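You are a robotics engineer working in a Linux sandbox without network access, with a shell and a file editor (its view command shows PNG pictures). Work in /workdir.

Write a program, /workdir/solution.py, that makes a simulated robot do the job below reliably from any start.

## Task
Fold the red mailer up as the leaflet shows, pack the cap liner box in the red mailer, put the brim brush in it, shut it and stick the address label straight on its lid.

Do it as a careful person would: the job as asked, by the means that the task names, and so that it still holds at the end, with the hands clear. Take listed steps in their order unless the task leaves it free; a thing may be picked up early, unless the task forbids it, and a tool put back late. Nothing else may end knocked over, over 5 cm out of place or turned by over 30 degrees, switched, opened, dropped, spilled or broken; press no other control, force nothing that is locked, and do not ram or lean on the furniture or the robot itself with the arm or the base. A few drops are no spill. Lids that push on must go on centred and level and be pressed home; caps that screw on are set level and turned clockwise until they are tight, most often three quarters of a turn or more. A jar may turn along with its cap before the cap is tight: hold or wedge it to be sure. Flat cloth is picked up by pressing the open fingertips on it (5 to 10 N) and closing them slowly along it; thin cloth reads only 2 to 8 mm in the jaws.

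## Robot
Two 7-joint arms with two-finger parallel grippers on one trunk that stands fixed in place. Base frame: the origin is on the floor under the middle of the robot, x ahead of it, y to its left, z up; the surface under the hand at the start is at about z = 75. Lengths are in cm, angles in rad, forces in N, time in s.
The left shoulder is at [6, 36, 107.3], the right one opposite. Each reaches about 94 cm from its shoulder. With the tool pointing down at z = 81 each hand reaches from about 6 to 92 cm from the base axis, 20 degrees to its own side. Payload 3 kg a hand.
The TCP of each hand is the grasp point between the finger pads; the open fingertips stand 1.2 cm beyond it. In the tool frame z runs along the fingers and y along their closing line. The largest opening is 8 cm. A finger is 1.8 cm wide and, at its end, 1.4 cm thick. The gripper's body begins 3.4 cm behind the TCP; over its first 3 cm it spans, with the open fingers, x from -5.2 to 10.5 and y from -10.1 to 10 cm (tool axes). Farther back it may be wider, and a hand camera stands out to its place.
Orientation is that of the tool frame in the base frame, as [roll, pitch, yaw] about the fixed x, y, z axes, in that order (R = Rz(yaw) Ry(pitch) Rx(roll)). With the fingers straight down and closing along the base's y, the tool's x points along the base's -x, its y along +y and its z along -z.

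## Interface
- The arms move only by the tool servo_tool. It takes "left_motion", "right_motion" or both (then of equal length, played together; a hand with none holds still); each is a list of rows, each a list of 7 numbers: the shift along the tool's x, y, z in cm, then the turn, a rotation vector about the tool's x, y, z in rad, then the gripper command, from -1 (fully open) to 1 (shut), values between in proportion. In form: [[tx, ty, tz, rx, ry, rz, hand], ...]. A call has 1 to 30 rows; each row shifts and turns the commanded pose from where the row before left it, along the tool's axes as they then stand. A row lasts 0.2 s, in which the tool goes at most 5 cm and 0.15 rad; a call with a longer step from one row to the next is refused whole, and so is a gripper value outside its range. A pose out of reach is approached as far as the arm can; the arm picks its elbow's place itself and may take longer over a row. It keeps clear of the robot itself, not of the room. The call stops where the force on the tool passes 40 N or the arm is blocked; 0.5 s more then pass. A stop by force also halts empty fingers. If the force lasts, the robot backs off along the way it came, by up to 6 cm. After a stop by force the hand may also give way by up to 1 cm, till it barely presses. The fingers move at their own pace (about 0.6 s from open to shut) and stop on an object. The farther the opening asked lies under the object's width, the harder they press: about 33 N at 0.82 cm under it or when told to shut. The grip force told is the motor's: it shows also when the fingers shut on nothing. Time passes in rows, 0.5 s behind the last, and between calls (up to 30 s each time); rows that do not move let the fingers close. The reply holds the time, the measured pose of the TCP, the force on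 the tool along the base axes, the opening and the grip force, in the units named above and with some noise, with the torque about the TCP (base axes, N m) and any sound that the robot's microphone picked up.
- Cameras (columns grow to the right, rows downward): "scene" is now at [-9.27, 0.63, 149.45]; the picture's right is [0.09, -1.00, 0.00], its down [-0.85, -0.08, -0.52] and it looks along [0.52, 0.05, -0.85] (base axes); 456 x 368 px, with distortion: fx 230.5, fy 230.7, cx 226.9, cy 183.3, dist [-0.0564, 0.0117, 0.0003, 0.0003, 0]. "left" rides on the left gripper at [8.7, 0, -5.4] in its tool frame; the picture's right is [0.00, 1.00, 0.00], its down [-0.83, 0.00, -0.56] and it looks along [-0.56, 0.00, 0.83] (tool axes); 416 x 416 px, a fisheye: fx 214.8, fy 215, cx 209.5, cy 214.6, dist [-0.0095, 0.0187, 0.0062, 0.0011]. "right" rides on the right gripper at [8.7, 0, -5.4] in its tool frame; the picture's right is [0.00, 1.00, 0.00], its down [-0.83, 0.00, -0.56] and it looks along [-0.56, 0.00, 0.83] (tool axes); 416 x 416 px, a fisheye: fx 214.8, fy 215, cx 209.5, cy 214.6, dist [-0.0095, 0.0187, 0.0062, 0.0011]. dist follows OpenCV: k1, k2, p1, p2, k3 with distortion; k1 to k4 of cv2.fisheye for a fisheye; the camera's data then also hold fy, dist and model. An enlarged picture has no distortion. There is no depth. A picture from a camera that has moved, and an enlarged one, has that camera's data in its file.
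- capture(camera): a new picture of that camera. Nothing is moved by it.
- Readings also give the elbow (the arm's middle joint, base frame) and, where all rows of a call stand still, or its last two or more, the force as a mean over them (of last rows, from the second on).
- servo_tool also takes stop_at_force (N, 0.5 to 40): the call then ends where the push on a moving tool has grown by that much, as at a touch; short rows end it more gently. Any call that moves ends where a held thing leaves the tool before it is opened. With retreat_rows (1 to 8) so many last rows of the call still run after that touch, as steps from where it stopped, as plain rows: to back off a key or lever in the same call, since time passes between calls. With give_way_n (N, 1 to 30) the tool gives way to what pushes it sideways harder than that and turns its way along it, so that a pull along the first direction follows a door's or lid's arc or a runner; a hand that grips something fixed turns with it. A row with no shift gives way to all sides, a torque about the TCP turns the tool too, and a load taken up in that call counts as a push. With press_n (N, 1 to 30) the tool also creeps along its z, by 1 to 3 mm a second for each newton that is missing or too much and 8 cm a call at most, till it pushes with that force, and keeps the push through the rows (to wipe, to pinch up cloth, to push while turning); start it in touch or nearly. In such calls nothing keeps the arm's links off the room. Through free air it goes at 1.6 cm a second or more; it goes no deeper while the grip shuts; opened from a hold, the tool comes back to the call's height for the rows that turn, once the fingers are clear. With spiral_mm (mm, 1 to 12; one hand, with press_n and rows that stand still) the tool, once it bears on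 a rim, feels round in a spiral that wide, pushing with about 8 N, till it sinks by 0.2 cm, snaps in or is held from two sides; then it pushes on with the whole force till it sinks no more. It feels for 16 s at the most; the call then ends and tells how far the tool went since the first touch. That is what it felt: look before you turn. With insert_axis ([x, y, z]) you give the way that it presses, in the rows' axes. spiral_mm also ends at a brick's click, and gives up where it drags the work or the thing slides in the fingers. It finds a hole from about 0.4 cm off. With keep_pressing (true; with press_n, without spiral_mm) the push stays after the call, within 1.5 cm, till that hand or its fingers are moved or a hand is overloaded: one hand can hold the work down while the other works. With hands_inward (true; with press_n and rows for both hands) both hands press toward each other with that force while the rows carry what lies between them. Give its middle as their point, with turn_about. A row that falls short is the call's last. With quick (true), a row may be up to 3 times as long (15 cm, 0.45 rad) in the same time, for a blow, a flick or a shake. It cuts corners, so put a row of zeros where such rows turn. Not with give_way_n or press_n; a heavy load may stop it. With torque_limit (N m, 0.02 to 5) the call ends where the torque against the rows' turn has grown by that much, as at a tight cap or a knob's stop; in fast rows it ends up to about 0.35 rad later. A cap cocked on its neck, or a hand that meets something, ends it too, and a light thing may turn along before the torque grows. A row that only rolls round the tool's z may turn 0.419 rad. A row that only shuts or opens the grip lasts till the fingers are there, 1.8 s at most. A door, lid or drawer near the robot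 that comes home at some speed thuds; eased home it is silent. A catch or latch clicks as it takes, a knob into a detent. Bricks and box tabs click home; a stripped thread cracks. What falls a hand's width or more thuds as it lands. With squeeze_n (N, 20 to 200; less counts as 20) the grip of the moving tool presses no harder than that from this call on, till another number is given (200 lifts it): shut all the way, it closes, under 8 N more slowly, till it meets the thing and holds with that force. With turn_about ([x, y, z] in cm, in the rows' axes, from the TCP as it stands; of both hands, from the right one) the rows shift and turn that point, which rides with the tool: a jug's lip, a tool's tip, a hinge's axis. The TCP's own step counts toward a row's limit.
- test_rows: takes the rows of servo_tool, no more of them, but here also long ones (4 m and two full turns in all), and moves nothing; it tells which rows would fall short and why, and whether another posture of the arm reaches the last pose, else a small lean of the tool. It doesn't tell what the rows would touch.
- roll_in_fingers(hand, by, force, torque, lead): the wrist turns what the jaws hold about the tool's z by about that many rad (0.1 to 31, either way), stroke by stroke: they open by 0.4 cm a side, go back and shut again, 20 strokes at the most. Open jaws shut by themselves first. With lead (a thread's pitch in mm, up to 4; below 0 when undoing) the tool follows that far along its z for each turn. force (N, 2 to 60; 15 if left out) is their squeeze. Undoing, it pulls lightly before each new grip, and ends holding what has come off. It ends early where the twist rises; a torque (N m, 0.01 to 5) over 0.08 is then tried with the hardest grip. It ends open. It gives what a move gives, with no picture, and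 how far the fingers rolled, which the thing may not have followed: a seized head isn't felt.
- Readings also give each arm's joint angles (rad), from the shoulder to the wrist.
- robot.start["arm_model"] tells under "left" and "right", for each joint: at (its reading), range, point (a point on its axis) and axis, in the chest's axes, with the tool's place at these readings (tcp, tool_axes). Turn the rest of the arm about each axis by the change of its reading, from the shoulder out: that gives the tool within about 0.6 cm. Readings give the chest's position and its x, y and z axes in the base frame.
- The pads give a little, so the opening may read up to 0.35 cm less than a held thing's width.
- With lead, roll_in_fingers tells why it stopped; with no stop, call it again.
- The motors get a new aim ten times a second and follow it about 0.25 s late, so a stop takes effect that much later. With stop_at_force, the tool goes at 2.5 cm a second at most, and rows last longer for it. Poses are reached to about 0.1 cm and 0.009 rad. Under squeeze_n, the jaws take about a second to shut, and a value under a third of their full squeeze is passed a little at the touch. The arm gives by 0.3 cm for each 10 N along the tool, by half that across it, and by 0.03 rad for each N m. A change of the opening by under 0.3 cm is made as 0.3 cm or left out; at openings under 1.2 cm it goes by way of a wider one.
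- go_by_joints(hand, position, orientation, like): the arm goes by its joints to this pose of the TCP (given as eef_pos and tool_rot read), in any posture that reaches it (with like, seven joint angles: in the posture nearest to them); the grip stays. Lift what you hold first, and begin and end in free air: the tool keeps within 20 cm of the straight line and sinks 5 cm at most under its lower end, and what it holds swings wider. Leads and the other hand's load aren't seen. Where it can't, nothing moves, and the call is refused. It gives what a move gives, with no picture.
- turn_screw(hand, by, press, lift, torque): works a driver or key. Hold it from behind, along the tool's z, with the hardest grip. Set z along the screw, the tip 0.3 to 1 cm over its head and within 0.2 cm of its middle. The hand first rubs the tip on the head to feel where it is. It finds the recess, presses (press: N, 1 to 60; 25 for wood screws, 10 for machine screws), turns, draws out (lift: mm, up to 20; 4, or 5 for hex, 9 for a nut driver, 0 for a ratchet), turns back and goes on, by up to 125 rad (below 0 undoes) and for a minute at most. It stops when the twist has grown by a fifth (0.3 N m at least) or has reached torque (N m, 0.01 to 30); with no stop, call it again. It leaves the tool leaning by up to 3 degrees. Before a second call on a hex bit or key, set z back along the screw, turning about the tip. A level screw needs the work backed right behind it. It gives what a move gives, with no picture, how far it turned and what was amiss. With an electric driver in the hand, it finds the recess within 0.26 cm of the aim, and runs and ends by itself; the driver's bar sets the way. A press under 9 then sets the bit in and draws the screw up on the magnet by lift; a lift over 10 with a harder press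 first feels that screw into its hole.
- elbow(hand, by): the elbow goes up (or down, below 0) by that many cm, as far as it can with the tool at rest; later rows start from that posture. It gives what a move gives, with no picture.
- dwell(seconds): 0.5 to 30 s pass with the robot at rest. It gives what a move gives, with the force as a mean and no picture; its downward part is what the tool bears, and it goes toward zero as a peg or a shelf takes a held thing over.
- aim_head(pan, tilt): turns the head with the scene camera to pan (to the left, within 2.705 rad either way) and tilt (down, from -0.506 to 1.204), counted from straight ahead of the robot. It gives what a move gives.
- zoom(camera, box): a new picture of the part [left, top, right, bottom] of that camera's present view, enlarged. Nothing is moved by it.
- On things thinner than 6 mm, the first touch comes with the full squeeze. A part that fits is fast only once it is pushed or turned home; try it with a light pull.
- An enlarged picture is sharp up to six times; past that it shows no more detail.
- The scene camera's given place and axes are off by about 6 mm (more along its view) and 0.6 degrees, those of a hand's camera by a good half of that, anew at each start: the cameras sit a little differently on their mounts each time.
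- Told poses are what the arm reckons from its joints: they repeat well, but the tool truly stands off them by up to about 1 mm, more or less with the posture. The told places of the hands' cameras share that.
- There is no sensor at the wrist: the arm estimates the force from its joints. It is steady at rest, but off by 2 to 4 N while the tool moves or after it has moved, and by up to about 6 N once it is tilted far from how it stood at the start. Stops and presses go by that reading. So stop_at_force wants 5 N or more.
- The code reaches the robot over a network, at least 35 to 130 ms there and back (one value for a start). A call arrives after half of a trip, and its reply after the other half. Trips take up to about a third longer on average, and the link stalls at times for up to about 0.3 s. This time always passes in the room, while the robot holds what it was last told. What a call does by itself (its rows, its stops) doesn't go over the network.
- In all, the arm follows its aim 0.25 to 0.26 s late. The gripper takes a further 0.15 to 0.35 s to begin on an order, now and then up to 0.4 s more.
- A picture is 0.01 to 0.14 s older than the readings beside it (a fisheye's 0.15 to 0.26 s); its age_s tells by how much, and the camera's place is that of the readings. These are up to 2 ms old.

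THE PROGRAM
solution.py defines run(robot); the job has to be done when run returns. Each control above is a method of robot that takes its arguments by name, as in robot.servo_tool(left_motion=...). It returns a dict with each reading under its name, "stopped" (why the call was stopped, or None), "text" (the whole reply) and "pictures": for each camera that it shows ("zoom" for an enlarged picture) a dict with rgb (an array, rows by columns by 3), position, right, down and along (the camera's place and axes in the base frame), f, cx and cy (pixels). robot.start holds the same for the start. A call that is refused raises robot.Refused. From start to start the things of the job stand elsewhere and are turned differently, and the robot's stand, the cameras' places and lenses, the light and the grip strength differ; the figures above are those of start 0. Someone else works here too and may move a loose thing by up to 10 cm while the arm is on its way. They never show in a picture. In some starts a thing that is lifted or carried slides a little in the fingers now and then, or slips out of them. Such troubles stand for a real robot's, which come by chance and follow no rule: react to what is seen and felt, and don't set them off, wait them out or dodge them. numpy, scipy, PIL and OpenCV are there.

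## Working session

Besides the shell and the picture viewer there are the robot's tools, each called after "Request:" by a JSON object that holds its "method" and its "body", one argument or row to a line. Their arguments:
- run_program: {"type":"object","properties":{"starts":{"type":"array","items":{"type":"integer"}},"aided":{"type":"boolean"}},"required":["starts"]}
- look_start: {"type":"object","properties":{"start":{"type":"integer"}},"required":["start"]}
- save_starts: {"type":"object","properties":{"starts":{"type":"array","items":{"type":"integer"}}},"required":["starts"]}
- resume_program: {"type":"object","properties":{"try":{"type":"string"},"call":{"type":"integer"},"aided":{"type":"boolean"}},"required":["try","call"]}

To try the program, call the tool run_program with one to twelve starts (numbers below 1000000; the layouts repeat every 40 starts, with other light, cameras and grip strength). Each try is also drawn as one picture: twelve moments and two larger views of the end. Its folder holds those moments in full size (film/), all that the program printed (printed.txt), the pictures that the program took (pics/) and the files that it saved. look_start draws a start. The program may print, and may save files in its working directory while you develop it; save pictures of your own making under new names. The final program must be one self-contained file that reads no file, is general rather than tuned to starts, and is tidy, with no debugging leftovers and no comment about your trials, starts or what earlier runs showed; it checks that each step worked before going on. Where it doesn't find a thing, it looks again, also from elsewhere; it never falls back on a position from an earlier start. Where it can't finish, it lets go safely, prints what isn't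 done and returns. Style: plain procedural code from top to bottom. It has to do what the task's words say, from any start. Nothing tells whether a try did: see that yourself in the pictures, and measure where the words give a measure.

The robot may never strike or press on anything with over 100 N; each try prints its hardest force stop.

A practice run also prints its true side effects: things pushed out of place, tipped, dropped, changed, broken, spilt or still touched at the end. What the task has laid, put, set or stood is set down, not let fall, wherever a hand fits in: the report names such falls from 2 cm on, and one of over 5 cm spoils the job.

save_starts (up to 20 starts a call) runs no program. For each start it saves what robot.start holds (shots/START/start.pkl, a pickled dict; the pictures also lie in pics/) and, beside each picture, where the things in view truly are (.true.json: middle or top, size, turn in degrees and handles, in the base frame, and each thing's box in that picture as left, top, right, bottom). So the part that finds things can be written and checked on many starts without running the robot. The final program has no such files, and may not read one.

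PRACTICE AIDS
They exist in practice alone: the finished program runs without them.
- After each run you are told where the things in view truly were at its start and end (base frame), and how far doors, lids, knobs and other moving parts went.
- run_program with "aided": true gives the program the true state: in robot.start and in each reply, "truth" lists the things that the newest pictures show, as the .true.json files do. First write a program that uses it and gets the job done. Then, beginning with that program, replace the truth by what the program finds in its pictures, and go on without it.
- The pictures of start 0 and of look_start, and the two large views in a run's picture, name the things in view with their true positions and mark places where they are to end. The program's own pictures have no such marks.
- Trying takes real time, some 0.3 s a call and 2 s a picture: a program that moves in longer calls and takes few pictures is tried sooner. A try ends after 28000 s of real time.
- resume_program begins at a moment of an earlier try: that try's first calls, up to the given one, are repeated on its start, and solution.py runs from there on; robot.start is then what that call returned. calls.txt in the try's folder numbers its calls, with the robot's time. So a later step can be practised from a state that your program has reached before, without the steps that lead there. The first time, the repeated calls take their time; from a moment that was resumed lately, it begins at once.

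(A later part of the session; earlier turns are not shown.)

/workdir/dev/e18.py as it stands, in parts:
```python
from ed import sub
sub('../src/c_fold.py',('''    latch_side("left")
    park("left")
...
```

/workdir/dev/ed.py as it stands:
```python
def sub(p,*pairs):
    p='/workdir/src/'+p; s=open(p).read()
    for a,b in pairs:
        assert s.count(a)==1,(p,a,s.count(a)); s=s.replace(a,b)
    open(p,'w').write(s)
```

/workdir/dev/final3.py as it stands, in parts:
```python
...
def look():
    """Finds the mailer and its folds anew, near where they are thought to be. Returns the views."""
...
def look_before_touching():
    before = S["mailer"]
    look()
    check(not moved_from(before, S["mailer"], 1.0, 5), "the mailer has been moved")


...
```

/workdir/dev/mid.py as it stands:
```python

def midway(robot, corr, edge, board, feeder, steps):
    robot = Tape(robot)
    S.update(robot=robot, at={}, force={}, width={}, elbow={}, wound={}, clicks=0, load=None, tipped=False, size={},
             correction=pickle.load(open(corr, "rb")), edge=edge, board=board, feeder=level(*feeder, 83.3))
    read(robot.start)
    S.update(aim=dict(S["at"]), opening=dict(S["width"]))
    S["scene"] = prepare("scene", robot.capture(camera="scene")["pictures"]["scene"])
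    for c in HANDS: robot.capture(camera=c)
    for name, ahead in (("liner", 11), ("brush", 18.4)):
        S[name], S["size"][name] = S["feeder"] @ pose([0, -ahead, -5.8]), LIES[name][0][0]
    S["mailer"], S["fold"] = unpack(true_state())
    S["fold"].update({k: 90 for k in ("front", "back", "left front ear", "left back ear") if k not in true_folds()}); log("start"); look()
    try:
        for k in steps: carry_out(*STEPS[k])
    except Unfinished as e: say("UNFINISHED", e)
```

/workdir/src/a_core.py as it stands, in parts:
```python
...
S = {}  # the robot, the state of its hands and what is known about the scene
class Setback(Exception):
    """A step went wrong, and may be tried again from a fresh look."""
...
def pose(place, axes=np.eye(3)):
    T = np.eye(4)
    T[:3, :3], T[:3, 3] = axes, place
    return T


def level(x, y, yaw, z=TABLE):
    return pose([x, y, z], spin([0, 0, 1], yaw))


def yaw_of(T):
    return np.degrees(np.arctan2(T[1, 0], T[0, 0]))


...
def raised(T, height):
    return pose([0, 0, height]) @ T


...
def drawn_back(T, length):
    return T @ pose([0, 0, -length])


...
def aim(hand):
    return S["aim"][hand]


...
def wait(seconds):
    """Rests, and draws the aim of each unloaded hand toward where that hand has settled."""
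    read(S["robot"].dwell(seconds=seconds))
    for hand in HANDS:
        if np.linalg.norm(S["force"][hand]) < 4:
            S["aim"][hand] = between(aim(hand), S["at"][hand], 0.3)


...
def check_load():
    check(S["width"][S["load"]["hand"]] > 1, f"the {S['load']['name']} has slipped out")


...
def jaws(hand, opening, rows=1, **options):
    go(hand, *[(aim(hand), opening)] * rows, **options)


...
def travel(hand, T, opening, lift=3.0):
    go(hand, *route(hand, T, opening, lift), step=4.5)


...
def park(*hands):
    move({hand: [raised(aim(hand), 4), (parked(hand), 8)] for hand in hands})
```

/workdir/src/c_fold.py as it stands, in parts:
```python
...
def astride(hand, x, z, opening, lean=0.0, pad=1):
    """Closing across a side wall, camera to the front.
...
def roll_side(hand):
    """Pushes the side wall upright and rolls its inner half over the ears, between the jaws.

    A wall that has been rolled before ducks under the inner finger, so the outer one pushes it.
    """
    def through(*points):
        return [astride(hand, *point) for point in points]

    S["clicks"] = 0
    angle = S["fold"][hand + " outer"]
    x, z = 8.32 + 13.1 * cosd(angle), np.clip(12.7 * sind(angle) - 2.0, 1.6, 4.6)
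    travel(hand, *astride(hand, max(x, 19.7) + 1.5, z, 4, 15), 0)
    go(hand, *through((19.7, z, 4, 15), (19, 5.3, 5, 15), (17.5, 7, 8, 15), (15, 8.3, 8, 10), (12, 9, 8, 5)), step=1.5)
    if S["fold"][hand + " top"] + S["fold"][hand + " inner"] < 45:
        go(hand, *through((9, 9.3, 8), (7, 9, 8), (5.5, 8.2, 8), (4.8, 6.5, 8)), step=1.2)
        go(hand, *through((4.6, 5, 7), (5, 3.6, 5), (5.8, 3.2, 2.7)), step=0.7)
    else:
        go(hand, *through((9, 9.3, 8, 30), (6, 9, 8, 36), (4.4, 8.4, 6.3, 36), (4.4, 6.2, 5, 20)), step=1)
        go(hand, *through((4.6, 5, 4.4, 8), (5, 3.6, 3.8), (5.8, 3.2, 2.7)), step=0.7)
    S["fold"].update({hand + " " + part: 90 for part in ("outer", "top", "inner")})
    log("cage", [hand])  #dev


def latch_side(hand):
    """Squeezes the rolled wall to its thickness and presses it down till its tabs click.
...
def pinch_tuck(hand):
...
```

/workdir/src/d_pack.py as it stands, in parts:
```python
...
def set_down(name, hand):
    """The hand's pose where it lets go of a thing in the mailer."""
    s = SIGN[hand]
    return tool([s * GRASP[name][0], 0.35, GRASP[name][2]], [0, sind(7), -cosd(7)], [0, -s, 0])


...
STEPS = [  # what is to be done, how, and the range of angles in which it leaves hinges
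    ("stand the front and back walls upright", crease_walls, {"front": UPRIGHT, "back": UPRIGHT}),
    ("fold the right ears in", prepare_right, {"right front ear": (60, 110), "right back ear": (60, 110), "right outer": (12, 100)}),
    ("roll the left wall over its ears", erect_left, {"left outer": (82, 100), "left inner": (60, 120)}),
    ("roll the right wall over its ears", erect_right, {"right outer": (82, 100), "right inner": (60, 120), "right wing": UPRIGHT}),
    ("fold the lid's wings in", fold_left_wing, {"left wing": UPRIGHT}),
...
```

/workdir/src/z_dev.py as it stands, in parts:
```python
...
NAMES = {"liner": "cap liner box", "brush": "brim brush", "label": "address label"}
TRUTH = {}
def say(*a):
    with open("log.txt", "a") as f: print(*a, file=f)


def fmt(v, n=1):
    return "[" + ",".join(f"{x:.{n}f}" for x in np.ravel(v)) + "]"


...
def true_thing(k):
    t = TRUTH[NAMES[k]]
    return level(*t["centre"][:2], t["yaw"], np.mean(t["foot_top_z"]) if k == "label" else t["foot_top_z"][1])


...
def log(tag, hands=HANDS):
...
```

View /workdir/dev/v.png

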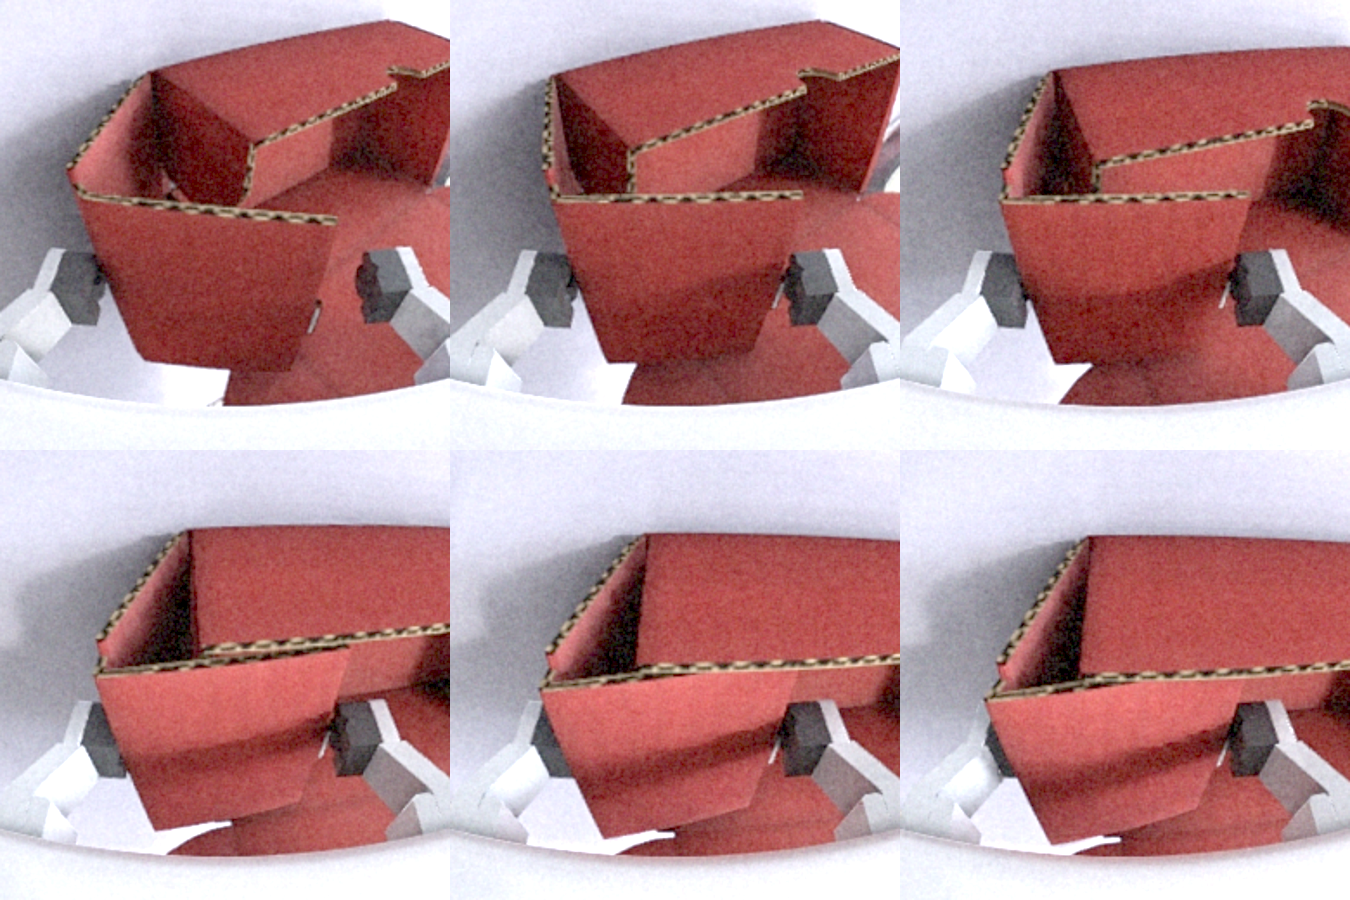

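```bash
cd /workdir/dev; python - <<'E'
from ed import sub
sub('c_fold.py',
('''    A wall that has been rolled before ducks under the inner finger, so the outer one pushes it.
''','''    A wall that has been rolled before ducks under the inner finger, so the outer one pushes it,
    with the jaws wide open and leaning, lest they catch the inner half by its edges.
'''),
('''4, 15), 0)
    go(hand, *through((19.7''','''4, 15), 0)
    look_before_touching()
    go(hand, *through((19.7'''),
('''" inner"] < 45:''','''" inner"] < 50:'''),
('''        go(hand, *through((9, 9.3, 8, 30), (6, 9, 8, 36), (4.4, 8.4, 6.3, 36), (4.4, 6.2, 5, 20)), step=1)
        go(hand, *through((4.6, 5, 4.4, 8), (5, 3.6, 3.8), (5.8, 3.2, 2.7)), step=0.7)
''','''        go(hand, *through((15, 3.8, 8, 44, -1), (11.5, 4.5, 8, 52, -1), (8.7, 5.2, 8, 55, -1), (8.7, 5.2, 4.6, 55, -1)), step=1)
        go(hand, *through((8.7, 5.2, 4.4, 30, -1), (4.6, 5, 4.2, 8), (5, 3.6, 3.8), (5.8, 3.2, 2.7)), step=0.7)
'''))
E
cat > /tmp/x.py <<'E'
_go = go
def go(hand, *way, **o):
    import inspect
    if inspect.stack()[1].function not in ("roll_side",): return _go(hand, *way, **o)
    try: _go(hand, *way, **o)
    finally: log("r")
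def run(robot): midway(robot, "/workdir/dev/corr240.pkl", 39.8, -7.5, (66.3, -14.6, -86), [3])
def carry_out(*a):
    try:
        pinch_tuck("left")
        for k in range(3):
            look(); roll_side("right")
            if k == 2: latch_side("right")
            else:
                if k == 1: go("right", astride("right", 7.9, 3.0, 1.6, pad=0), step=0.4); wait(3); log("squeezed")
                go("right", astride("right", 7.9, 3.2, 4, pad=0), astride("right", 7.9, 12, 5, pad=0), step=1.5); park("right")
    except Setback as e: say(e)
E
cd ../src; ./mk ../dev/mid.py /tmp/x.py
```

```text
(no output)
```

Request:
{"method": "resume_program", "body": {
  "try": "110_start240",
  "call": 267,
  "aided": true
}}

```text
start 240: the program ran to its end; ended at 527 s after 53 calls; force stops 0; side effects: parcel flap is still touched; picture: runs/117_start240/film.png
truly, at the start (base frame, cm): red mailer middle [61.0, 16.4, 75.1], turned -125.0 degrees; cap liner box middle [55.3, -15.3, 76.6], turned -86.0 degrees; red mailer inside top [61.4, 16.2, 75.3], turned -125.0 degrees; brim brush middle [47.8, -15.8, 76.7], turned -86.0 degrees; address label middle [66.3, -14.6, 83.3], turned -86.0 degrees; red mailer left outer wall middle [67.5, 25.8, 75.1], turned to -0.0 degrees (shut 90.0, open 0.0); red mailer left front ear middle [60.3, 29.2, 75.1], turned to -0.0 degrees (shut 90.0, open 0.0); red mailer left wall top middle [69.4, 28.6, 75.1], turned to -0.0 degrees (shut 90.0, open 0.0); red mailer front wall middle [54.5, 20.9, 75.1], turned to 0.0 degrees (shut 90.0, open 0.0); red mailer left inner wall middle [71.3, 31.3, 75.1], turned to -0.0 degrees (shut 90.0, open 0.0); red mailer left back ear middle [73.2, 20.3, 75.1],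 turned to 0.0 degrees (shut 90.0, open 0.0); red mailer back wall middle [67.6, 11.9, 75.1], turned to -0.0 degrees (shut 90.0, open 0.0); red mailer left lid wing middle [79.3, 15.2, 75.1], turned to 0.0 degrees (shut 90.0, open 0.0); red mailer right front ear middle [48.9, 12.5, 75.1], turned to -0.0 degrees (shut 90.0, open 0.0); red mailer right outer wall middle [54.6, 7.0, 75.1], turned to -0.0 degrees (shut 90.0, open 0.0); parcel board middle [60.8, -15.0, 75.4], turned -86.0 degrees
truly, at the end (base frame, cm): red mailer middle [51.2, 21.8, 75.2], turned -90.0 degrees; cap liner box middle [55.3, -15.3, 76.6], turned -86.0 degrees; red mailer inside top [51.6, 21.8, 75.3], turned -90.0 degrees; brim brush middle [47.8, -15.8, 76.7], turned -86.0 degrees; address label middle [66.3, -14.6, 83.3], turned -86.0 degrees; red mailer tuck flap middle [56.2, 21.7, 93.4], turned to -0.4 degrees (shut 90.0, open 0.0); red mailer lid middle [56.1, 21.7, 86.0], turned to -0.2 degrees (shut 90.0, open 0.0); red mailer left lid wing middle [56.2, 31.1, 86.0], turned to 0.4 degrees (shut 90.0, open 0.0); red mailer right wall top middle [51.1, 9.6, 80.2], turned to 46.1 degrees (shut 90.0, open 0.0); red mailer right outer wall middle [51.1, 11.5, 77.5], turned to 50.9 degrees (shut 90.0, open 0.0); red mailer right inner wall middle [51.2, 12.1, 82.2], turned to 48.4 degrees (shut 90.0, open 0.0); red mailer left wall top middle [51.3, 29.8, 81.3], turned to 92.8 degrees (shut 90.0, open 0.0); red mailer right front ear middle [48.4, 13.7, 78.1], turned to 87.7 degrees (shut 90.0, open 0.0); red mailer right back ear middle [53.9, 13.6, 78.1], turned to 86.0 degrees (shut 90.0, open 0.0); red mailer right lid wing middle [56.1, 12.3, 86.0], turned to 0.2 degrees (shut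 90.0, open 0.0); red mailer back wall middle [56.1, 21.7, 78.2], turned to 90.0 degrees (shut 90.0, open 0.0)
truly, parts that move: red mailer left outer wall turns from 90 (shut) to 0 (open) degrees: -0 at the start, -0 to 89.6 on the way, 89.6 at the end; red mailer left front ear turns from 90 (shut) to 0 (open) degrees: -0 at the start, -0 to -0 on the way, -0 at the end; red mailer left wall top turns from 90 (shut) to 0 (open) degrees: -0 at the start, -0 to 92.8 on the way, 92.8 at the end; red mailer front wall turns from 90 (shut) to 0 (open) degrees: 0 at the start, 0 to 90.2 on the way, 90.2 at the end; red mailer left inner wall turns from 90 (shut) to 0 (open) degrees: -0 at the start, -0 to 86.5 on the way, 86.5 at the end; red mailer left back ear turns from 90 (shut) to 0 (open) degrees: 0 at the start, 0 to 0 on the way, 0 at the end; red mailer back wall turns from 90 (shut) to 0 (open) degrees: -0 at the start, -0 to 90 on the way, 90 at the end; red mailer left lid wing turns from 90 (shut) to 0 (open) degrees: 0 at the start, 0 to 0.4 on the way, 0.4 at the end
```

```bash
cd /workdir; cut -c1-200 runs/117_start240/log.txt
```

```text
[start] #3 L[-19.0,-4.9,21.0] f[-1,-1,-0] w7.98 R[18.9,-5.2,21.0] f[-0,-1,-0] w7.98 d[0.00,0.00]0.0 Lo=90 Lt=93 Li=86 Rf=88 Rb=85 Ro=41 Rt=46 Ri=47 
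  look #7 q0.96 e[-0.0,0.0]-1 
  look #12 q0.88 e[0.0,0.1]-1 
[tuck] #14 L[-3.6,5.2,19.0] f[-1,-0,2] w0.28 d[0.11,0.09]0.7 F=90 B=90 
  look #18 q0.78 e[0.1,0.2]-1 
  look #23 q0.77 e[0.1,0.2]-1 lid=0(-5) 
[r] #24 L[-3.5,5.0,19.0] f[-2,-3,1] w0.28 R[16.0,-1.2,8.6] f[-0,-2,-1] w7.98 d[0.18,-0.01]0.6 
[r] #25 L[-3.6,5.0,19.1] f[-3,-2,3] w0.28 R[7.4,-1.3,7.1] f[-2,-2,1] w4.58 d[-0.02,0.19]-0.4 tuck=-2 Rf=89 Rb=89 Ro=89 
[r] #26 L[-3.6,5.0,19.1] f[-4,-1,1] w0.28 R[7.2,-1.3,3.2] f[3,-2,0] w2.59 d[-0.02,0.09]-0.4 Ro=90 Rt=76 Ri=78 
[cage] #26 R[7.2,-1.3,3.2] f[3,-2,0] w2.59 d[-0.02,0.09]-0.4 
  look #32 q0.69 e[0.0,0.1]-1 Ro=48 Rt=46(+43) Ri=47(+43) 
  look #37 q0.74 e[0.1,0.2]-1 lid=-0(-4) Rt=46(+29) Ri=47(-30) 
[r] #38 L[-3.5,4.9,19.0] f[-2,-1,2] w0.28 R[16.0,-1.3,8.7] f[-0,-2,-1] w8.01 d[0.29,-0.10]0.7 Rf=88 Rb=86 
[r] #39 L[-3.5,4.9,19.1] f[-3,-1,1] w0.28 R[7.4,-1.3,7.0] f[-0,-1,1] w4.62 d[0.09,-0.11]-0.3 Rf=90 Rb=90 Ro=90 
[r] #40 L[-3.5,4.9,19.1] f[-4,-1,2] w0.28 R[7.3,-1.2,3.2] f[0,-1,2] w2.62 d[-0.02,-0.01]-0.3 Rt=76 Ri=77 
[cage] #40 R[7.3,-1.2,3.2] f[0,-1,2] w2.62 d[-0.02,-0.01]-0.3 
[squeezed] #42 L[-3.5,4.9,19.0] f[-2,-3,3] w0.28 R[7.8,-1.3,3.1] f[-1,-1,2] w1.65 d[0.09,-0.11]-0.3 Rt=79 Ri=89 
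  look #48 q0.75 e[0.0,0.1]-1 Rf=88(-14) Rb=86(-11) Ro=51 Rt=46(+41) Ri=48(+39) 
  look #53 q0.64 e[0.1,0.2]-1 lid=-0(-5) Rf=88(-14) Rb=86(-11) Rt=46(+40) Ri=48(+38) 
the mailer is not seen as it was expected
```

```bash
cd /workdir/dev; python - <<'E'
from ed import sub
sub('c_fold.py',
('''    angle = S["fold"][hand + " outer"]
    x, z =''','''    angle, rolled_before = S["fold"][hand + " outer"], S["fold"][hand + " top"] + S["fold"][hand + " inner"] > 50
    x, z ='''),
('''4, 15), 0)
    look_before_touching()
''','''4, 15), 0)
    if S["attempt"] < 2:
        look_before_touching()
'''),
('''    if S["fold"][hand + " top"] + S["fold"][hand + " inner"] < 50:
''','''    if not rolled_before:
'''))
E
cat > induce2.py <<'E'

_latch, _place, ONCE = latch_side, place, set()
def latch_side(hand):
    if hand not in ONCE:
        ONCE.add(hand); raise Setback("induced")
    _latch(hand)
def place(name, hand):
    if name in ONCE: return _place(name, hand)
    ONCE.add(name)
    rng = np.random.default_rng(int(abs(S["board"]) * 1000) + len(ONCE))
    go(hand, drawn_back(aim(hand), 3), drawn_back(aim(hand), 6), step=2)
    D = level(*S[name][:2, 3], 0, 0)
    shift = S["feeder"][:3, :2] @ [-rng.uniform(7, 10.5), rng.uniform(-1, 2)]
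    if shift[1] < 0: shift = -shift
    go(hand, pose(shift) @ D @ level(0, 0, rng.uniform(-25, 25), 0) @ np.linalg.inv(D) @ aim(hand), step=2)
    load, S["load"] = S["load"], None
    jaws(hand, 8, 4); go(hand, raised(aim(hand), 10)); jaws(hand, 0, 4)
    travel(hand, drawn_back(set_down(name, hand), 12), 0, 8); S["load"] = load; wait(1)
    D = np.linalg.inv(S["feeder"]) @ true_thing(name); say("DROPPED", name, fmt(D[:3, 3]), round(yaw_of(D)), TRUTH[NAMES[name]].get("tilt"))
    check_load()
del STEPS[-2:]
E
cd ../src; ./mk ../dev/induce2.py
```

```text
(no output)
```

Request:
{"method": "run_program", "body": {
  "starts": [238,240,204,211,226,217],
  "aided": true
}}

```text
start 238: the program ran to its end; ended at 1242 s after 717 calls; force stops 0; side effects: cap brush tipped; cap brush was pushed out of place; picture: runs/118_start238/film.png
truly, at the start (base frame, cm): red mailer middle [59.4, 13.7, 75.1], turned -111.0 degrees; cap liner box middle [55.9, -19.1, 76.6], turned -92.0 degrees; red mailer inside top [59.8, 13.6, 75.3], turned -111.0 degrees; brim brush middle [48.4, -18.8, 76.7], turned -92.0 degrees; address label middle [66.9, -19.4, 83.3], turned -92.0 degrees; red mailer left outer wall middle [63.5, 24.3, 75.1], turned to -0.0 degrees (shut 90.0, open 0.0); red mailer left wall top middle [64.7, 27.5, 75.1], turned to -0.0 degrees (shut 90.0, open 0.0); red mailer left inner wall middle [65.9, 30.6, 75.1], turned to -0.0 degrees (shut 90.0, open 0.0); red mailer left back ear middle [70.3, 20.4, 75.1], turned to 0.0 degrees (shut 90.0, open 0.0); red mailer left front ear middle [55.7, 25.9, 75.1], turned to -0.0 degrees (shut 90.0, open 0.0); red mailer back wall middle [66.8, 10.8, 75.1], turned to -0.0 degrees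 (shut 90.0, open 0.0); red mailer left lid wing middle [77.4, 16.9, 75.1], turned to 0.0 degrees (shut 90.0, open 0.0); red mailer front wall middle [52.0, 16.5, 75.1], turned to 0.0 degrees (shut 90.0, open 0.0); red mailer lid middle [74.1, 8.1, 75.1], turned to -0.0 degrees (shut 90.0, open 0.0); parcel board middle [61.4, -19.2, 75.4], turned -92.0 degrees; label feeder middle [71.0, -19.5, 79.5], turned -92.0 degrees
truly, at the end (base frame, cm): red mailer middle [50.8, 16.1, 75.1], turned -89.0 degrees; cap liner box middle [52.6, 16.5, 76.1], turned -83.0 degrees; red mailer inside top [51.2, 16.1, 75.3], turned -89.0 degrees; brim brush middle [54.0, 16.7, 77.9], turned -89.0 degrees; address label middle [66.9, -19.4, 83.3], turned -92.0 degrees; red mailer left wall top middle [50.7, 24.1, 81.3], turned to 86.7 degrees (shut 90.0, open 0.0); red mailer right wall top middle [51.0, 8.1, 81.3], turned to 82.9 degrees (shut 90.0, open 0.0); red mailer left lid wing middle [58.3, 23.4, 85.8], turned to 91.1 degrees (shut 90.0, open 0.0); red mailer right lid wing middle [58.6, 9.1, 85.8], turned to 92.1 degrees (shut 90.0, open 0.0); red mailer right front ear middle [48.2, 8.0, 78.1], turned to 89.4 degrees (shut 90.0, open 0.0); red mailer left outer wall middle [50.7, 24.5, 78.2], turned to 89.5 degrees (shut 90.0, open 0.0); red mailer right outer wall middle [51.0, 7.8, 78.2], turned to 89.6 degrees (shut 90.0, open 0.0); red mailer left inner wall middle [50.7, 23.7, 78.3], turned to 92.6 degrees (shut 90.0, open 0.0); red mailer right inner wall middle [51.0, 8.5, 78.4], turned to 96.4 degrees (shut 90.0, open 0.0); cap brush middle [48.3, 20.3, 81.7], turned -82.0 degrees; red mailer lid middle [59.7, 16.3, 83.9], turned to -54.6 degrees (shut 90.0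, open 0.0)
truly, parts that move: red mailer left outer wall turns from 90 (shut) to 0 (open) degrees: -0 at the start, -0 to 90.4 on the way, 89.5 at the end; red mailer left wall top turns from 90 (shut) to 0 (open) degrees: -0 at the start, -0 to 97.4 on the way, 86.7 at the end; red mailer left inner wall turns from 90 (shut) to 0 (open) degrees: -0 at the start, -0 to 110.9 on the way, 92.6 at the end; red mailer left back ear turns from 90 (shut) to 0 (open) degrees: 0 at the start, -48.1 to 149 on the way, 89.4 at the end; red mailer left front ear turns from 90 (shut) to 0 (open) degrees: -0 at the start, -21.6 to 151.9 on the way, 89.4 at the end; red mailer back wall turns from 90 (shut) to 0 (open) degrees: -0 at the start, -0 to 154.3 on the way, 89.3 at the end; red mailer left lid wing turns from 90 (shut) to 0 (open) degrees: 0 at the start, -0.1 to 157 on the way, 91.1 at the end; red mailer front wall turns from 90 (shut) to 0 (open) degrees: 0 at the start, 0 to 146.1 on the way, 89.8 at the end
Setback in trying to roll the left wall over its ears: induced.
Setback in trying to roll the right wall over its ears: induced.
Setback in trying to pack the cap liner box: the liner has slipped out.
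Setback in trying to put the brim brush in: the brush has slipped out.
Setback in trying to put the brim brush in: the brush is not in the mailer.
Setback in trying to put the brim brush in: the brush has been moved.
The mailer is folded, packed, shut and labelled.

start 240: the program ran to its end; ended at 1228 s after 693 calls; force stops 0; side effects: none; picture: runs/118_start240/film.png
truly, at the start (base frame, cm): red mailer middle [61.0, 16.4, 75.1], turned -125.0 degrees; cap liner box middle [55.3, -15.3, 76.6], turned -86.0 degrees; red mailer inside top [61.4, 16.2, 75.3], turned -125.0 degrees; brim brush middle [47.8, -15.8, 76.7], turned -86.0 degrees; address label middle [66.3, -14.6, 83.3], turned -86.0 degrees; red mailer left outer wall middle [67.5, 25.8, 75.1], turned to -0.0 degrees (shut 90.0, open 0.0); red mailer left front ear middle [60.3, 29.2, 75.1], turned to -0.0 degrees (shut 90.0, open 0.0); red mailer left wall top middle [69.4, 28.6, 75.1], turned to -0.0 degrees (shut 90.0, open 0.0); red mailer front wall middle [54.5, 20.9, 75.1], turned to 0.0 degrees (shut 90.0, open 0.0); red mailer left inner wall middle [71.3, 31.3, 75.1], turned to -0.0 degrees (shut 90.0, open 0.0); red mailer left back ear middle [73.2, 20.3, 75.1], turned to 0.0 degrees (shut 90.0, open 0.0); red mailer back wall middle [67.6, 11.9, 75.1], turned to -0.0 degrees (shut 90.0, open 0.0); red mailer left lid wing middle [79.3, 15.2, 75.1], turned to 0.0 degrees (shut 90.0, open 0.0); red mailer right front ear middle [48.9, 12.5, 75.1], turned to -0.0 degrees (shut 90.0, open 0.0); red mailer right outer wall middle [54.6, 7.0, 75.1], turned to -0.0 degrees (shut 90.0, open 0.0); parcel board middle [60.8, -15.0, 75.4], turned -86.0 degrees
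truly, at the end (base frame, cm): red mailer middle [50.9, 19.9, 75.2], turned -91.0 degrees; cap liner box middle [51.5, 19.2, 76.2], turned -92.0 degrees; red mailer inside top [51.3, 19.9, 75.3], turned -91.0 degrees; brim brush middle [51.2, 20.4, 77.9], turned -93.0 degrees; address label middle [66.3, -14.6, 83.3], turned -86.0 degrees; red mailer right wall top middle [50.9, 11.9, 81.2], turned to 94.9 degrees (shut 90.0, open 0.0); red mailer left wall top middle [51.0, 27.9, 81.3], turned to 88.5 degrees (shut 90.0, open 0.0); red mailer right lid wing middle [58.6, 12.6, 85.7], turned to 91.1 degrees (shut 90.0, open 0.0); red mailer left lid wing middle [58.7, 27.0, 85.7], turned to 90.3 degrees (shut 90.0, open 0.0); red mailer right outer wall middle [50.9, 11.5, 78.2], turned to 89.6 degrees (shut 90.0, open 0.0); red mailer left front ear middle [48.2, 27.9, 78.1], turned to 89.4 degrees (shut 90.0, open 0.0); red mailer left outer wall middle [51.0, 28.2, 78.2], turned to 89.5 degrees (shut 90.0, open 0.0); red mailer right inner wall middle [50.9, 12.2, 78.2], turned to 84.4 degrees (shut 90.0, open 0.0); red mailer left inner wall middle [51.0, 27.5, 78.3], turned to 90.8 degrees (shut 90.0, open 0.0); red mailer front wall middle [46.0, 19.9, 78.2], turned to 89.6 degrees (shut 90.0, open 0.0); red mailer lid middle [59.9, 19.8, 83.9], turned to -55.9 degrees (shut 90.0, open 0.0)
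truly, parts that move: red mailer left outer wall turns from 90 (shut) to 0 (open) degrees: -0 at the start, -0 to 90.4 on the way, 89.5 at the end; red mailer left front ear turns from 90 (shut) to 0 (open) degrees: -0 at the start, -22 to 152.9 on the way, 89.4 at the end; red mailer left wall top turns from 90 (shut) to 0 (open) degrees: -0 at the start, -0 to 97.8 on the way, 88.5 at the end; red mailer front wall turns from 90 (shut) to 0 (open) degrees: 0 at the start, 0 to 146.2 on the way, 89.6 at the end; red mailer left inner wall turns from 90 (shut) to 0 (open) degrees: -0 at the start, -0 to 109.4 on the way, 90.8 at the end; red mailer left back ear turns from 90 (shut) to 0 (open) degrees: 0 at the start, -45.7 to 148.3 on the way, 89.4 at the end; red mailer back wall turns from 90 (shut) to 0 (open) degrees: -0 at the start, -0 to 153.7 on the way, 89.3 at the end; red mailer left lid wing turns from 90 (shut) to 0 (open) degrees: 0 at the start, -0.1 to 155.4 on the way, 90.3 at the end
Setback in trying to roll the left wall over its ears: induced.
Setback in trying to roll the right wall over its ears: induced.
Setback in trying to pack the cap liner box: the liner has slipped out.
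Setback in trying to pack the cap liner box: the liner has slipped out.
Setback in trying to put the brim brush in: the brush has slipped out.
Setback in trying to put the brim brush in: the brush has slipped out.
The mailer is folded, packed, shut and labelled.

start 204: the program ran to its end; ended at 1070 s after 616 calls; force stops 0; side effects: none; picture: runs/118_start204/film.png
truly, at the start (base frame, cm): red mailer middle [54.2, 22.5, 75.1], turned -65.0 degrees; cap liner box middle [52.6, -12.3, 76.6], turned -90.0 degrees; red mailer inside top [54.5, 22.6, 75.3], turned -65.0 degrees; brim brush middle [45.1, -12.3, 76.7], turned -90.0 degrees; address label middle [63.6, -12.3, 83.3], turned -90.0 degrees; red mailer back wall middle [61.4, 25.9, 75.1], turned to -0.0 degrees (shut 90.0, open 0.0); label feeder middle [67.7, -12.2, 79.5], turned -90.0 degrees; red mailer left outer wall middle [49.3, 32.8, 75.1], turned to -0.0 degrees (shut 90.0, open 0.0); red mailer left back ear middle [56.9, 35.0, 75.1], turned to 0.0 degrees (shut 90.0, open 0.0); red mailer front wall middle [47.0, 19.1, 75.1], turned to 0.0 degrees (shut 90.0, open 0.0); parcel board middle [58.1, -12.3, 75.4], turned -90.0 degrees; red mailer left wall top middle [47.8, 35.8, 75.1], turned to -0.0 degrees (shut 90.0, open 0.0); red mailer left front ear middle [42.8, 28.3, 75.1], turned to -0.0 degrees (shut 90.0, open 0.0); red mailer lid middle [68.4, 29.2, 75.1], turned to -0.0 degrees (shut 90.0, open 0.0); red mailer right back ear middle [65.5, 16.7, 75.1], turned to 0.0 degrees (shut 90.0, open 0.0); red mailer right outer wall middle [59.0, 12.2, 75.1], turned to -0.0 degrees (shut 90.0, open 0.0)
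truly, at the end (base frame, cm): red mailer middle [50.8, 22.5, 75.2], turned -90.0 degrees; cap liner box middle [51.5, 22.6, 76.2], turned -88.0 degrees; red mailer inside top [51.2, 22.5, 75.3], turned -90.0 degrees; brim brush middle [51.2, 22.5, 77.9], turned -90.0 degrees; address label middle [63.6, -12.3, 83.3], turned -90.0 degrees; red mailer left wall top middle [50.8, 30.6, 81.3], turned to 88.4 degrees (shut 90.0, open 0.0); red mailer right wall top middle [50.8, 14.5, 81.2], turned to 94.9 degrees (shut 90.0, open 0.0); red mailer left lid wing middle [58.5, 29.6, 85.7], turned to 91.3 degrees (shut 90.0, open 0.0); red mailer right lid wing middle [58.4, 15.3, 85.7], turned to 90.9 degrees (shut 90.0, open 0.0); red mailer left outer wall middle [50.9, 30.9, 78.2], turned to 89.5 degrees (shut 90.0, open 0.0); red mailer right outer wall middle [50.8, 14.2, 78.2], turned to 89.6 degrees (shut 90.0, open 0.0); red mailer left inner wall middle [50.8, 30.2, 78.3], turned to 90.9 degrees (shut 90.0, open 0.0); red mailer right inner wall middle [50.8, 14.9, 78.2], turned to 84.5 degrees (shut 90.0, open 0.0); red mailer front wall middle [45.9, 22.5, 78.2], turned to 89.9 degrees (shut 90.0, open 0.0); red mailer lid middle [59.7, 22.5, 83.9], turned to -55.3 degrees (shut 90.0, open 0.0); red mailer tuck flap middle [63.8, 22.5, 89.2], turned to 51.8 degrees (shut 90.0, open 0.0)
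truly, parts that move: red mailer back wall turns from 90 (shut) to 0 (open) degrees: -0 at the start, -0 to 151.8 on the way, 89.3 at the end; red mailer left outer wall turns from 90 (shut) to 0 (open) degrees: -0 at the start, -0 to 90.4 on the way, 89.5 at the end; red mailer left back ear turns from 90 (shut) to 0 (open) degrees: 0 at the start, -39.2 to 148.8 on the way, 89.4 at the end; red mailer front wall turns from 90 (shut) to 0 (open) degrees: 0 at the start, 0 to 142.9 on the way, 89.9 at the end; red mailer left wall top turns from 90 (shut) to 0 (open) degrees: -0 at the start, -0.1 to 95.7 on the way, 88.4 at the end; red mailer left front ear turns from 90 (shut) to 0 (open) degrees: -0 at the start, -13.4 to 149 on the way, 89.4 at the end; red mailer lid turns from 90 (shut) to 0 (open) degrees: -0 at the start, -76.6 to 10.8 on the way, -55.3 at the end; red mailer right back ear turns from 90 (shut) to 0 (open) degrees: 0 at the start, -39.2 to 146.8 on the way, 89.4 at the end
Setback in trying to roll the left wall over its ears: induced.
Setback in trying to roll the right wall over its ears: induced.
Setback in trying to pack the cap liner box: the liner has slipped out.
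Setback in trying to pack the cap liner box: the liner has been moved.
Setback in trying to put the brim brush in: the brush has slipped out.
The mailer is folded, packed, shut and labelled.

start 211: the program ran to its end; ended at 1014 s after 574 calls; force stops 0; side effects: none; picture: runs/118_start211/film.png
truly, at the start (base frame, cm): red mailer middle [62.9, 29.5, 75.1], turned -119.0 degrees; cap liner box middle [68.7, -4.0, 76.6], turned -85.0 degrees; red mailer inside top [63.3, 29.3, 75.3], turned -119.0 degrees; brim brush middle [61.3, -4.7, 76.7], turned -85.0 degrees; address label middle [79.7, -3.1, 83.3], turned -85.0 degrees; parcel board middle [74.2, -3.5, 75.4], turned -85.0 degrees; label feeder middle [83.8, -2.7, 79.5], turned -85.0 degrees; cap brush middle [80.9, -27.8, 76.6], turned -62.0 degrees; red mailer right front ear middle [51.2, 24.3, 75.1], turned to -0.0 degrees (shut 90.0, open 0.0); red mailer front wall middle [56.0, 33.3, 75.1], turned to 0.0 degrees (shut 90.0, open 0.0); red mailer right outer wall middle [57.4, 19.5, 75.1], turned to -0.0 degrees (shut 90.0, open 0.0); red mailer right wall top middle [55.8, 16.5, 75.1], turned to -0.0 degrees (shut 90.0, open 0.0); red mailer right inner wall middle [54.2, 13.6, 75.1], turned to -0.0 degrees (shut 90.0, open 0.0); red mailer left front ear middle [61.0, 42.1, 75.1], turned to -0.0 degrees (shut 90.0, open 0.0); red mailer right lid wing middle [72.2, 13.7, 75.1], turned to 0.0 degrees (shut 90.0, open 0.0); red mailer right back ear middle [64.9, 16.8, 75.1], turned to 0.0 degrees (shut 90.0, open 0.0)
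truly, at the end (base frame, cm): red mailer middle [57.3, 30.6, 75.2], turned -90.0 degrees; cap liner box middle [58.2, 30.8, 76.2], turned -87.0 degrees; red mailer inside top [57.7, 30.6, 75.3], turned -90.0 degrees; brim brush middle [57.7, 30.6, 77.9], turned -89.0 degrees; address label middle [80.2, -3.0, 83.3], turned -86.0 degrees; red mailer left wall top middle [57.3, 38.7, 81.3], turned to 89.9 degrees (shut 90.0, open 0.0); red mailer right wall top middle [57.4, 22.6, 81.2], turned to 95.0 degrees (shut 90.0, open 0.0); red mailer left lid wing middle [64.9, 37.8, 85.7], turned to 91.4 degrees (shut 90.0, open 0.0); red mailer right lid wing middle [65.0, 23.5, 85.7], turned to 91.3 degrees (shut 90.0, open 0.0); red mailer left outer wall middle [57.3, 39.0, 78.2], turned to 89.5 degrees (shut 90.0, open 0.0); red mailer right outer wall middle [57.4, 22.3, 78.2], turned to 89.6 degrees (shut 90.0, open 0.0); red mailer left inner wall middle [57.3, 38.3, 78.3], turned to 89.4 degrees (shut 90.0, open 0.0); red mailer right inner wall middle [57.4, 23.0, 78.2], turned to 84.3 degrees (shut 90.0, open 0.0); red mailer front wall middle [52.4, 30.6, 78.2], turned to 89.7 degrees (shut 90.0, open 0.0); red mailer lid middle [66.2, 30.7, 83.9], turned to -55.4 degrees (shut 90.0, open 0.0); red mailer tuck flap middle [70.3, 30.7, 89.3], turned to 52.1 degrees (shut 90.0, open 0.0)
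truly, parts that move: red mailer right front ear turns from 90 (shut) to 0 (open) degrees: -0 at the start, -24.7 to 152.5 on the way, 89.4 at the end; red mailer front wall turns from 90 (shut) to 0 (open) degrees: 0 at the start, 0 to 147.2 on the way, 89.7 at the end; red mailer right outer wall turns from 90 (shut) to 0 (open) degrees: -0 at the start, -0.9 to 90.4 on the way, 89.6 at the end; red mailer right wall top turns from 90 (shut) to 0 (open) degrees: -0 at the start, -0.2 to 99.3 on the way, 95 at the end; red mailer right inner wall turns from 90 (shut) to 0 (open) degrees: -0 at the start, -0 to 110.1 on the way, 84.3 at the end; red mailer left front ear turns from 90 (shut) to 0 (open) degrees: -0 at the start, -24.7 to 150.4 on the way, 89.4 at the end; red mailer right lid wing turns from 90 (shut) to 0 (open) degrees: 0 at the start, 0 to 157.4 on the way, 91.3 at the end; red mailer right back ear turns from 90 (shut) to 0 (open) degrees: 0 at the start, -41 to 143.9 on the way, 89.4 at the end
Setback in trying to roll the left wall over its ears: induced.
Setback in trying to roll the right wall over its ears: induced.
Setback in trying to pack the cap liner box: the liner has slipped out.
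Setback in trying to put the brim brush in: the brush has slipped out.
The mailer is folded, packed, shut and labelled.

start 226: the program ran to its end; ended at 1018 s after 606 calls; force stops 0; side effects: none; picture: runs/118_start226/film.png
truly, at the start (base frame, cm): red mailer middle [59.1, 19.3, 75.1], turned -73.0 degrees; cap liner box middle [63.8, -13.3, 76.6], turned -84.0 degrees; red mailer inside top [59.4, 19.5, 75.3], turned -73.0 degrees; brim brush middle [56.3, -14.1, 76.7], turned -84.0 degrees; address label middle [74.7, -12.1, 83.3], turned -84.0 degrees; label feeder middle [78.8, -11.6, 79.5], turned -84.0 degrees; parcel board middle [69.2, -12.7, 75.4], turned -84.0 degrees; red mailer back wall middle [66.7, 21.7, 75.1], turned to -0.0 degrees (shut 90.0, open 0.0); red mailer left outer wall middle [55.6, 30.2, 75.1], turned to -0.0 degrees (shut 90.0, open 0.0); red mailer left back ear middle [63.5, 31.3, 75.1], turned to 0.0 degrees (shut 90.0, open 0.0); red mailer left wall top middle [54.6, 33.4, 75.1], turned to -0.0 degrees (shut 90.0, open 0.0); red mailer front wall middle [51.5, 17.0, 75.1], turned to 0.0 degrees (shut 90.0, open 0.0); red mailer left front ear middle [48.6, 26.7, 75.1], turned to -0.0 degrees (shut 90.0, open 0.0); red mailer lid middle [74.1, 24.1, 75.1], turned to -0.0 degrees (shut 90.0, open 0.0); red mailer left lid wing middle [71.2, 33.1, 75.1], turned to 0.0 degrees (shut 90.0, open 0.0); red mailer left inner wall middle [53.6, 36.6, 75.1], turned to -0.0 degrees (shut 90.0, open 0.0)
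truly, at the end (base frame, cm): red mailer middle [52.2, 21.1, 75.1], turned -89.0 degrees; cap liner box middle [52.7, 21.9, 76.1], turned -86.0 degrees; red mailer inside top [52.6, 21.2, 75.3], turned -89.0 degrees; brim brush middle [52.4, 21.3, 77.9], turned -89.0 degrees; address label middle [74.7, -12.1, 83.3], turned -84.0 degrees; red mailer left wall top middle [52.0, 29.2, 81.3], turned to 87.3 degrees (shut 90.0, open 0.0); red mailer right wall top middle [52.3, 13.1, 81.2], turned to 94.7 degrees (shut 90.0, open 0.0); red mailer left lid wing middle [59.7, 28.4, 85.7], turned to 91.9 degrees (shut 90.0, open 0.0); red mailer right lid wing middle [60.0, 14.2, 85.7], turned to 92.2 degrees (shut 90.0, open 0.0); red mailer right front ear middle [49.6, 13.1, 78.1], turned to 89.4 degrees (shut 90.0, open 0.0); red mailer left outer wall middle [52.0, 29.5, 78.2], turned to 89.5 degrees (shut 90.0, open 0.0); red mailer right outer wall middle [52.4, 12.8, 78.2], turned to 89.6 degrees (shut 90.0, open 0.0); red mailer left inner wall middle [52.1, 28.8, 78.3], turned to 92.0 degrees (shut 90.0, open 0.0); red mailer right inner wall middle [52.3, 13.5, 78.2], turned to 84.6 degrees (shut 90.0, open 0.0); red mailer front wall middle [47.3, 21.1, 78.2], turned to 89.7 degrees (shut 90.0, open 0.0); red mailer lid middle [61.1, 21.3, 83.9], turned to -55.6 degrees (shut 90.0, open 0.0)
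truly, parts that move: red mailer back wall turns from 90 (shut) to 0 (open) degrees: -0 at the start, -0 to 152.9 on the way, 89.2 at the end; red mailer left outer wall turns from 90 (shut) to 0 (open) degrees: -0 at the start, -0 to 90.4 on the way, 89.5 at the end; red mailer left back ear turns from 90 (shut) to 0 (open) degrees: 0 at the start, -42.8 to 148.8 on the way, 89.4 at the end; red mailer left wall top turns from 90 (shut) to 0 (open) degrees: -0 at the start, -0 to 97.1 on the way, 87.3 at the end; red mailer front wall turns from 90 (shut) to 0 (open) degrees: 0 at the start, 0 to 146.5 on the way, 89.7 at the end; red mailer left front ear turns from 90 (shut) to 0 (open) degrees: -0 at the start, -22.7 to 152.1 on the way, 89.4 at the end; red mailer lid turns from 90 (shut) to 0 (open) degrees: -0 at the start, -76.7 to 16.7 on the way, -55.6 at the end; red mailer left lid wing turns from 90 (shut) to 0 (open) degrees: 0 at the start, -0.1 to 158.5 on the way, 91.9 at the end
Setback in trying to roll the left wall over its ears: induced.
Setback in trying to roll the right wall over its ears: induced.
Setback in trying to pack the cap liner box: the liner has slipped out.
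Setback in trying to pack the cap liner box: the liner has been moved.
Setback in trying to put the brim brush in: the brush has slipped out.
The mailer is folded, packed, shut and labelled.

start 217: the program ran to its end; ended at 1117 s after 636 calls; force stops 0; side effects: none; picture: runs/118_start217/film.png
truly, at the start (base frame, cm): red mailer middle [58.3, 14.5, 75.1], turned -62.0 degrees; cap liner box middle [56.5, -19.8, 76.6], turned -91.0 degrees; red mailer inside top [58.6, 14.7, 75.3], turned -62.0 degrees; brim brush middle [49.0, -19.6, 76.7], turned -91.0 degrees; address label middle [67.5, -20.1, 83.3], turned -91.0 degrees; parcel board middle [62.0, -19.9, 75.4], turned -91.0 degrees; label feeder middle [71.6, -20.1, 79.5], turned -91.0 degrees; red mailer left back ear middle [60.3, 27.1, 75.1], turned to 0.0 degrees (shut 90.0, open 0.0); red mailer left lid wing middle [67.7, 30.2, 75.1], turned to 0.0 degrees (shut 90.0, open 0.0); red mailer back wall middle [65.3, 18.2, 75.1], turned to -0.0 degrees (shut 90.0, open 0.0); red mailer lid middle [72.1, 21.9, 75.1], turned to -0.0 degrees (shut 90.0, open 0.0); box lid middle [76.3, 50.8, 85.0], turned -88.0 degrees; red mailer left outer wall middle [52.9, 24.5, 75.1], turned to -0.0 degrees (shut 90.0, open 0.0); red mailer left wall top middle [51.3, 27.5, 75.1], turned to -0.0 degrees (shut 90.0, open 0.0); red mailer left inner wall middle [49.7, 30.4, 75.1], turned to -0.0 degrees (shut 90.0, open 0.0); red mailer tuck flap middle [78.7, 25.4, 75.1], turned to -0.0 degrees (shut 90.0, open 0.0)
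truly, at the end (base frame, cm): red mailer middle [51.6, 14.9, 75.2], turned -90.0 degrees; cap liner box middle [52.4, 15.1, 76.1], turned -86.0 degrees; red mailer inside top [52.0, 14.9, 75.3], turned -90.0 degrees; brim brush middle [51.8, 15.0, 77.9], turned 89.0 degrees; address label middle [67.5, -20.1, 83.3], turned -91.0 degrees; red mailer right wall top middle [51.6, 6.9, 81.2], turned to 94.9 degrees (shut 90.0, open 0.0); red mailer left wall top middle [51.6, 22.9, 81.3], turned to 88.4 degrees (shut 90.0, open 0.0); red mailer left lid wing middle [59.1, 22.1, 85.8], turned to 90.2 degrees (shut 90.0, open 0.0); red mailer right lid wing middle [59.1, 7.7, 85.8], turned to 90.6 degrees (shut 90.0, open 0.0); red mailer right outer wall middle [51.6, 6.5, 78.2], turned to 89.6 degrees (shut 90.0, open 0.0); red mailer left outer wall middle [51.6, 23.3, 78.2], turned to 89.5 degrees (shut 90.0, open 0.0); red mailer right inner wall middle [51.6, 7.3, 78.2], turned to 84.4 degrees (shut 90.0, open 0.0); red mailer left inner wall middle [51.6, 22.5, 78.3], turned to 90.9 degrees (shut 90.0, open 0.0); red mailer front wall middle [46.7, 14.9, 78.2], turned to 89.8 degrees (shut 90.0, open 0.0); red mailer lid middle [60.4, 14.9, 84.0], turned to -54.7 degrees (shut 90.0, open 0.0); red mailer tuck flap middle [64.5, 14.9, 89.3], turned to 51.4 degrees (shut 90.0, open 0.0)
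truly, parts that move: red mailer left back ear turns from 90 (shut) to 0 (open) degrees: 0 at the start, -42.5 to 147.5 on the way, 89.4 at the end; red mailer left lid wing turns from 90 (shut) to 0 (open) degrees: 0 at the start, -0.1 to 155.5 on the way, 90.2 at the end; red mailer back wall turns from 90 (shut) to 0 (open) degrees: -0 at the start, -0 to 152.7 on the way, 89.5 at the end; red mailer lid turns from 90 (shut) to 0 (open) degrees: -0 at the start, -75.4 to 14.8 on the way, -54.7 at the end; red mailer left outer wall turns from 90 (shut) to 0 (open) degrees: -0 at the start, -0 to 90.4 on the way, 89.5 at the end; red mailer left wall top turns from 90 (shut) to 0 (open) degrees: -0 at the start, -0 to 97.9 on the way, 88.4 at the end; red mailer left inner wall turns from 90 (shut) to 0 (open) degrees: -0 at the start, -0 to 109.8 on the way, 90.9 at the end; red mailer tuck flap turns from 90 (shut) to 0 (open) degrees: -0 at the start, -0.9 to 74.9 on the way, 51.4 at the end
Setback in trying to roll the left wall over its ears: induced.
Setback in trying to roll the right wall over its ears: induced.
Setback in trying to pack the cap liner box: the liner has slipped out.
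Setback in trying to put the brim brush in: the brush has slipped out.
Setback in trying to put the brim brush in: the brush has been moved.
The mailer is folded, packed, shut and labelled.
```

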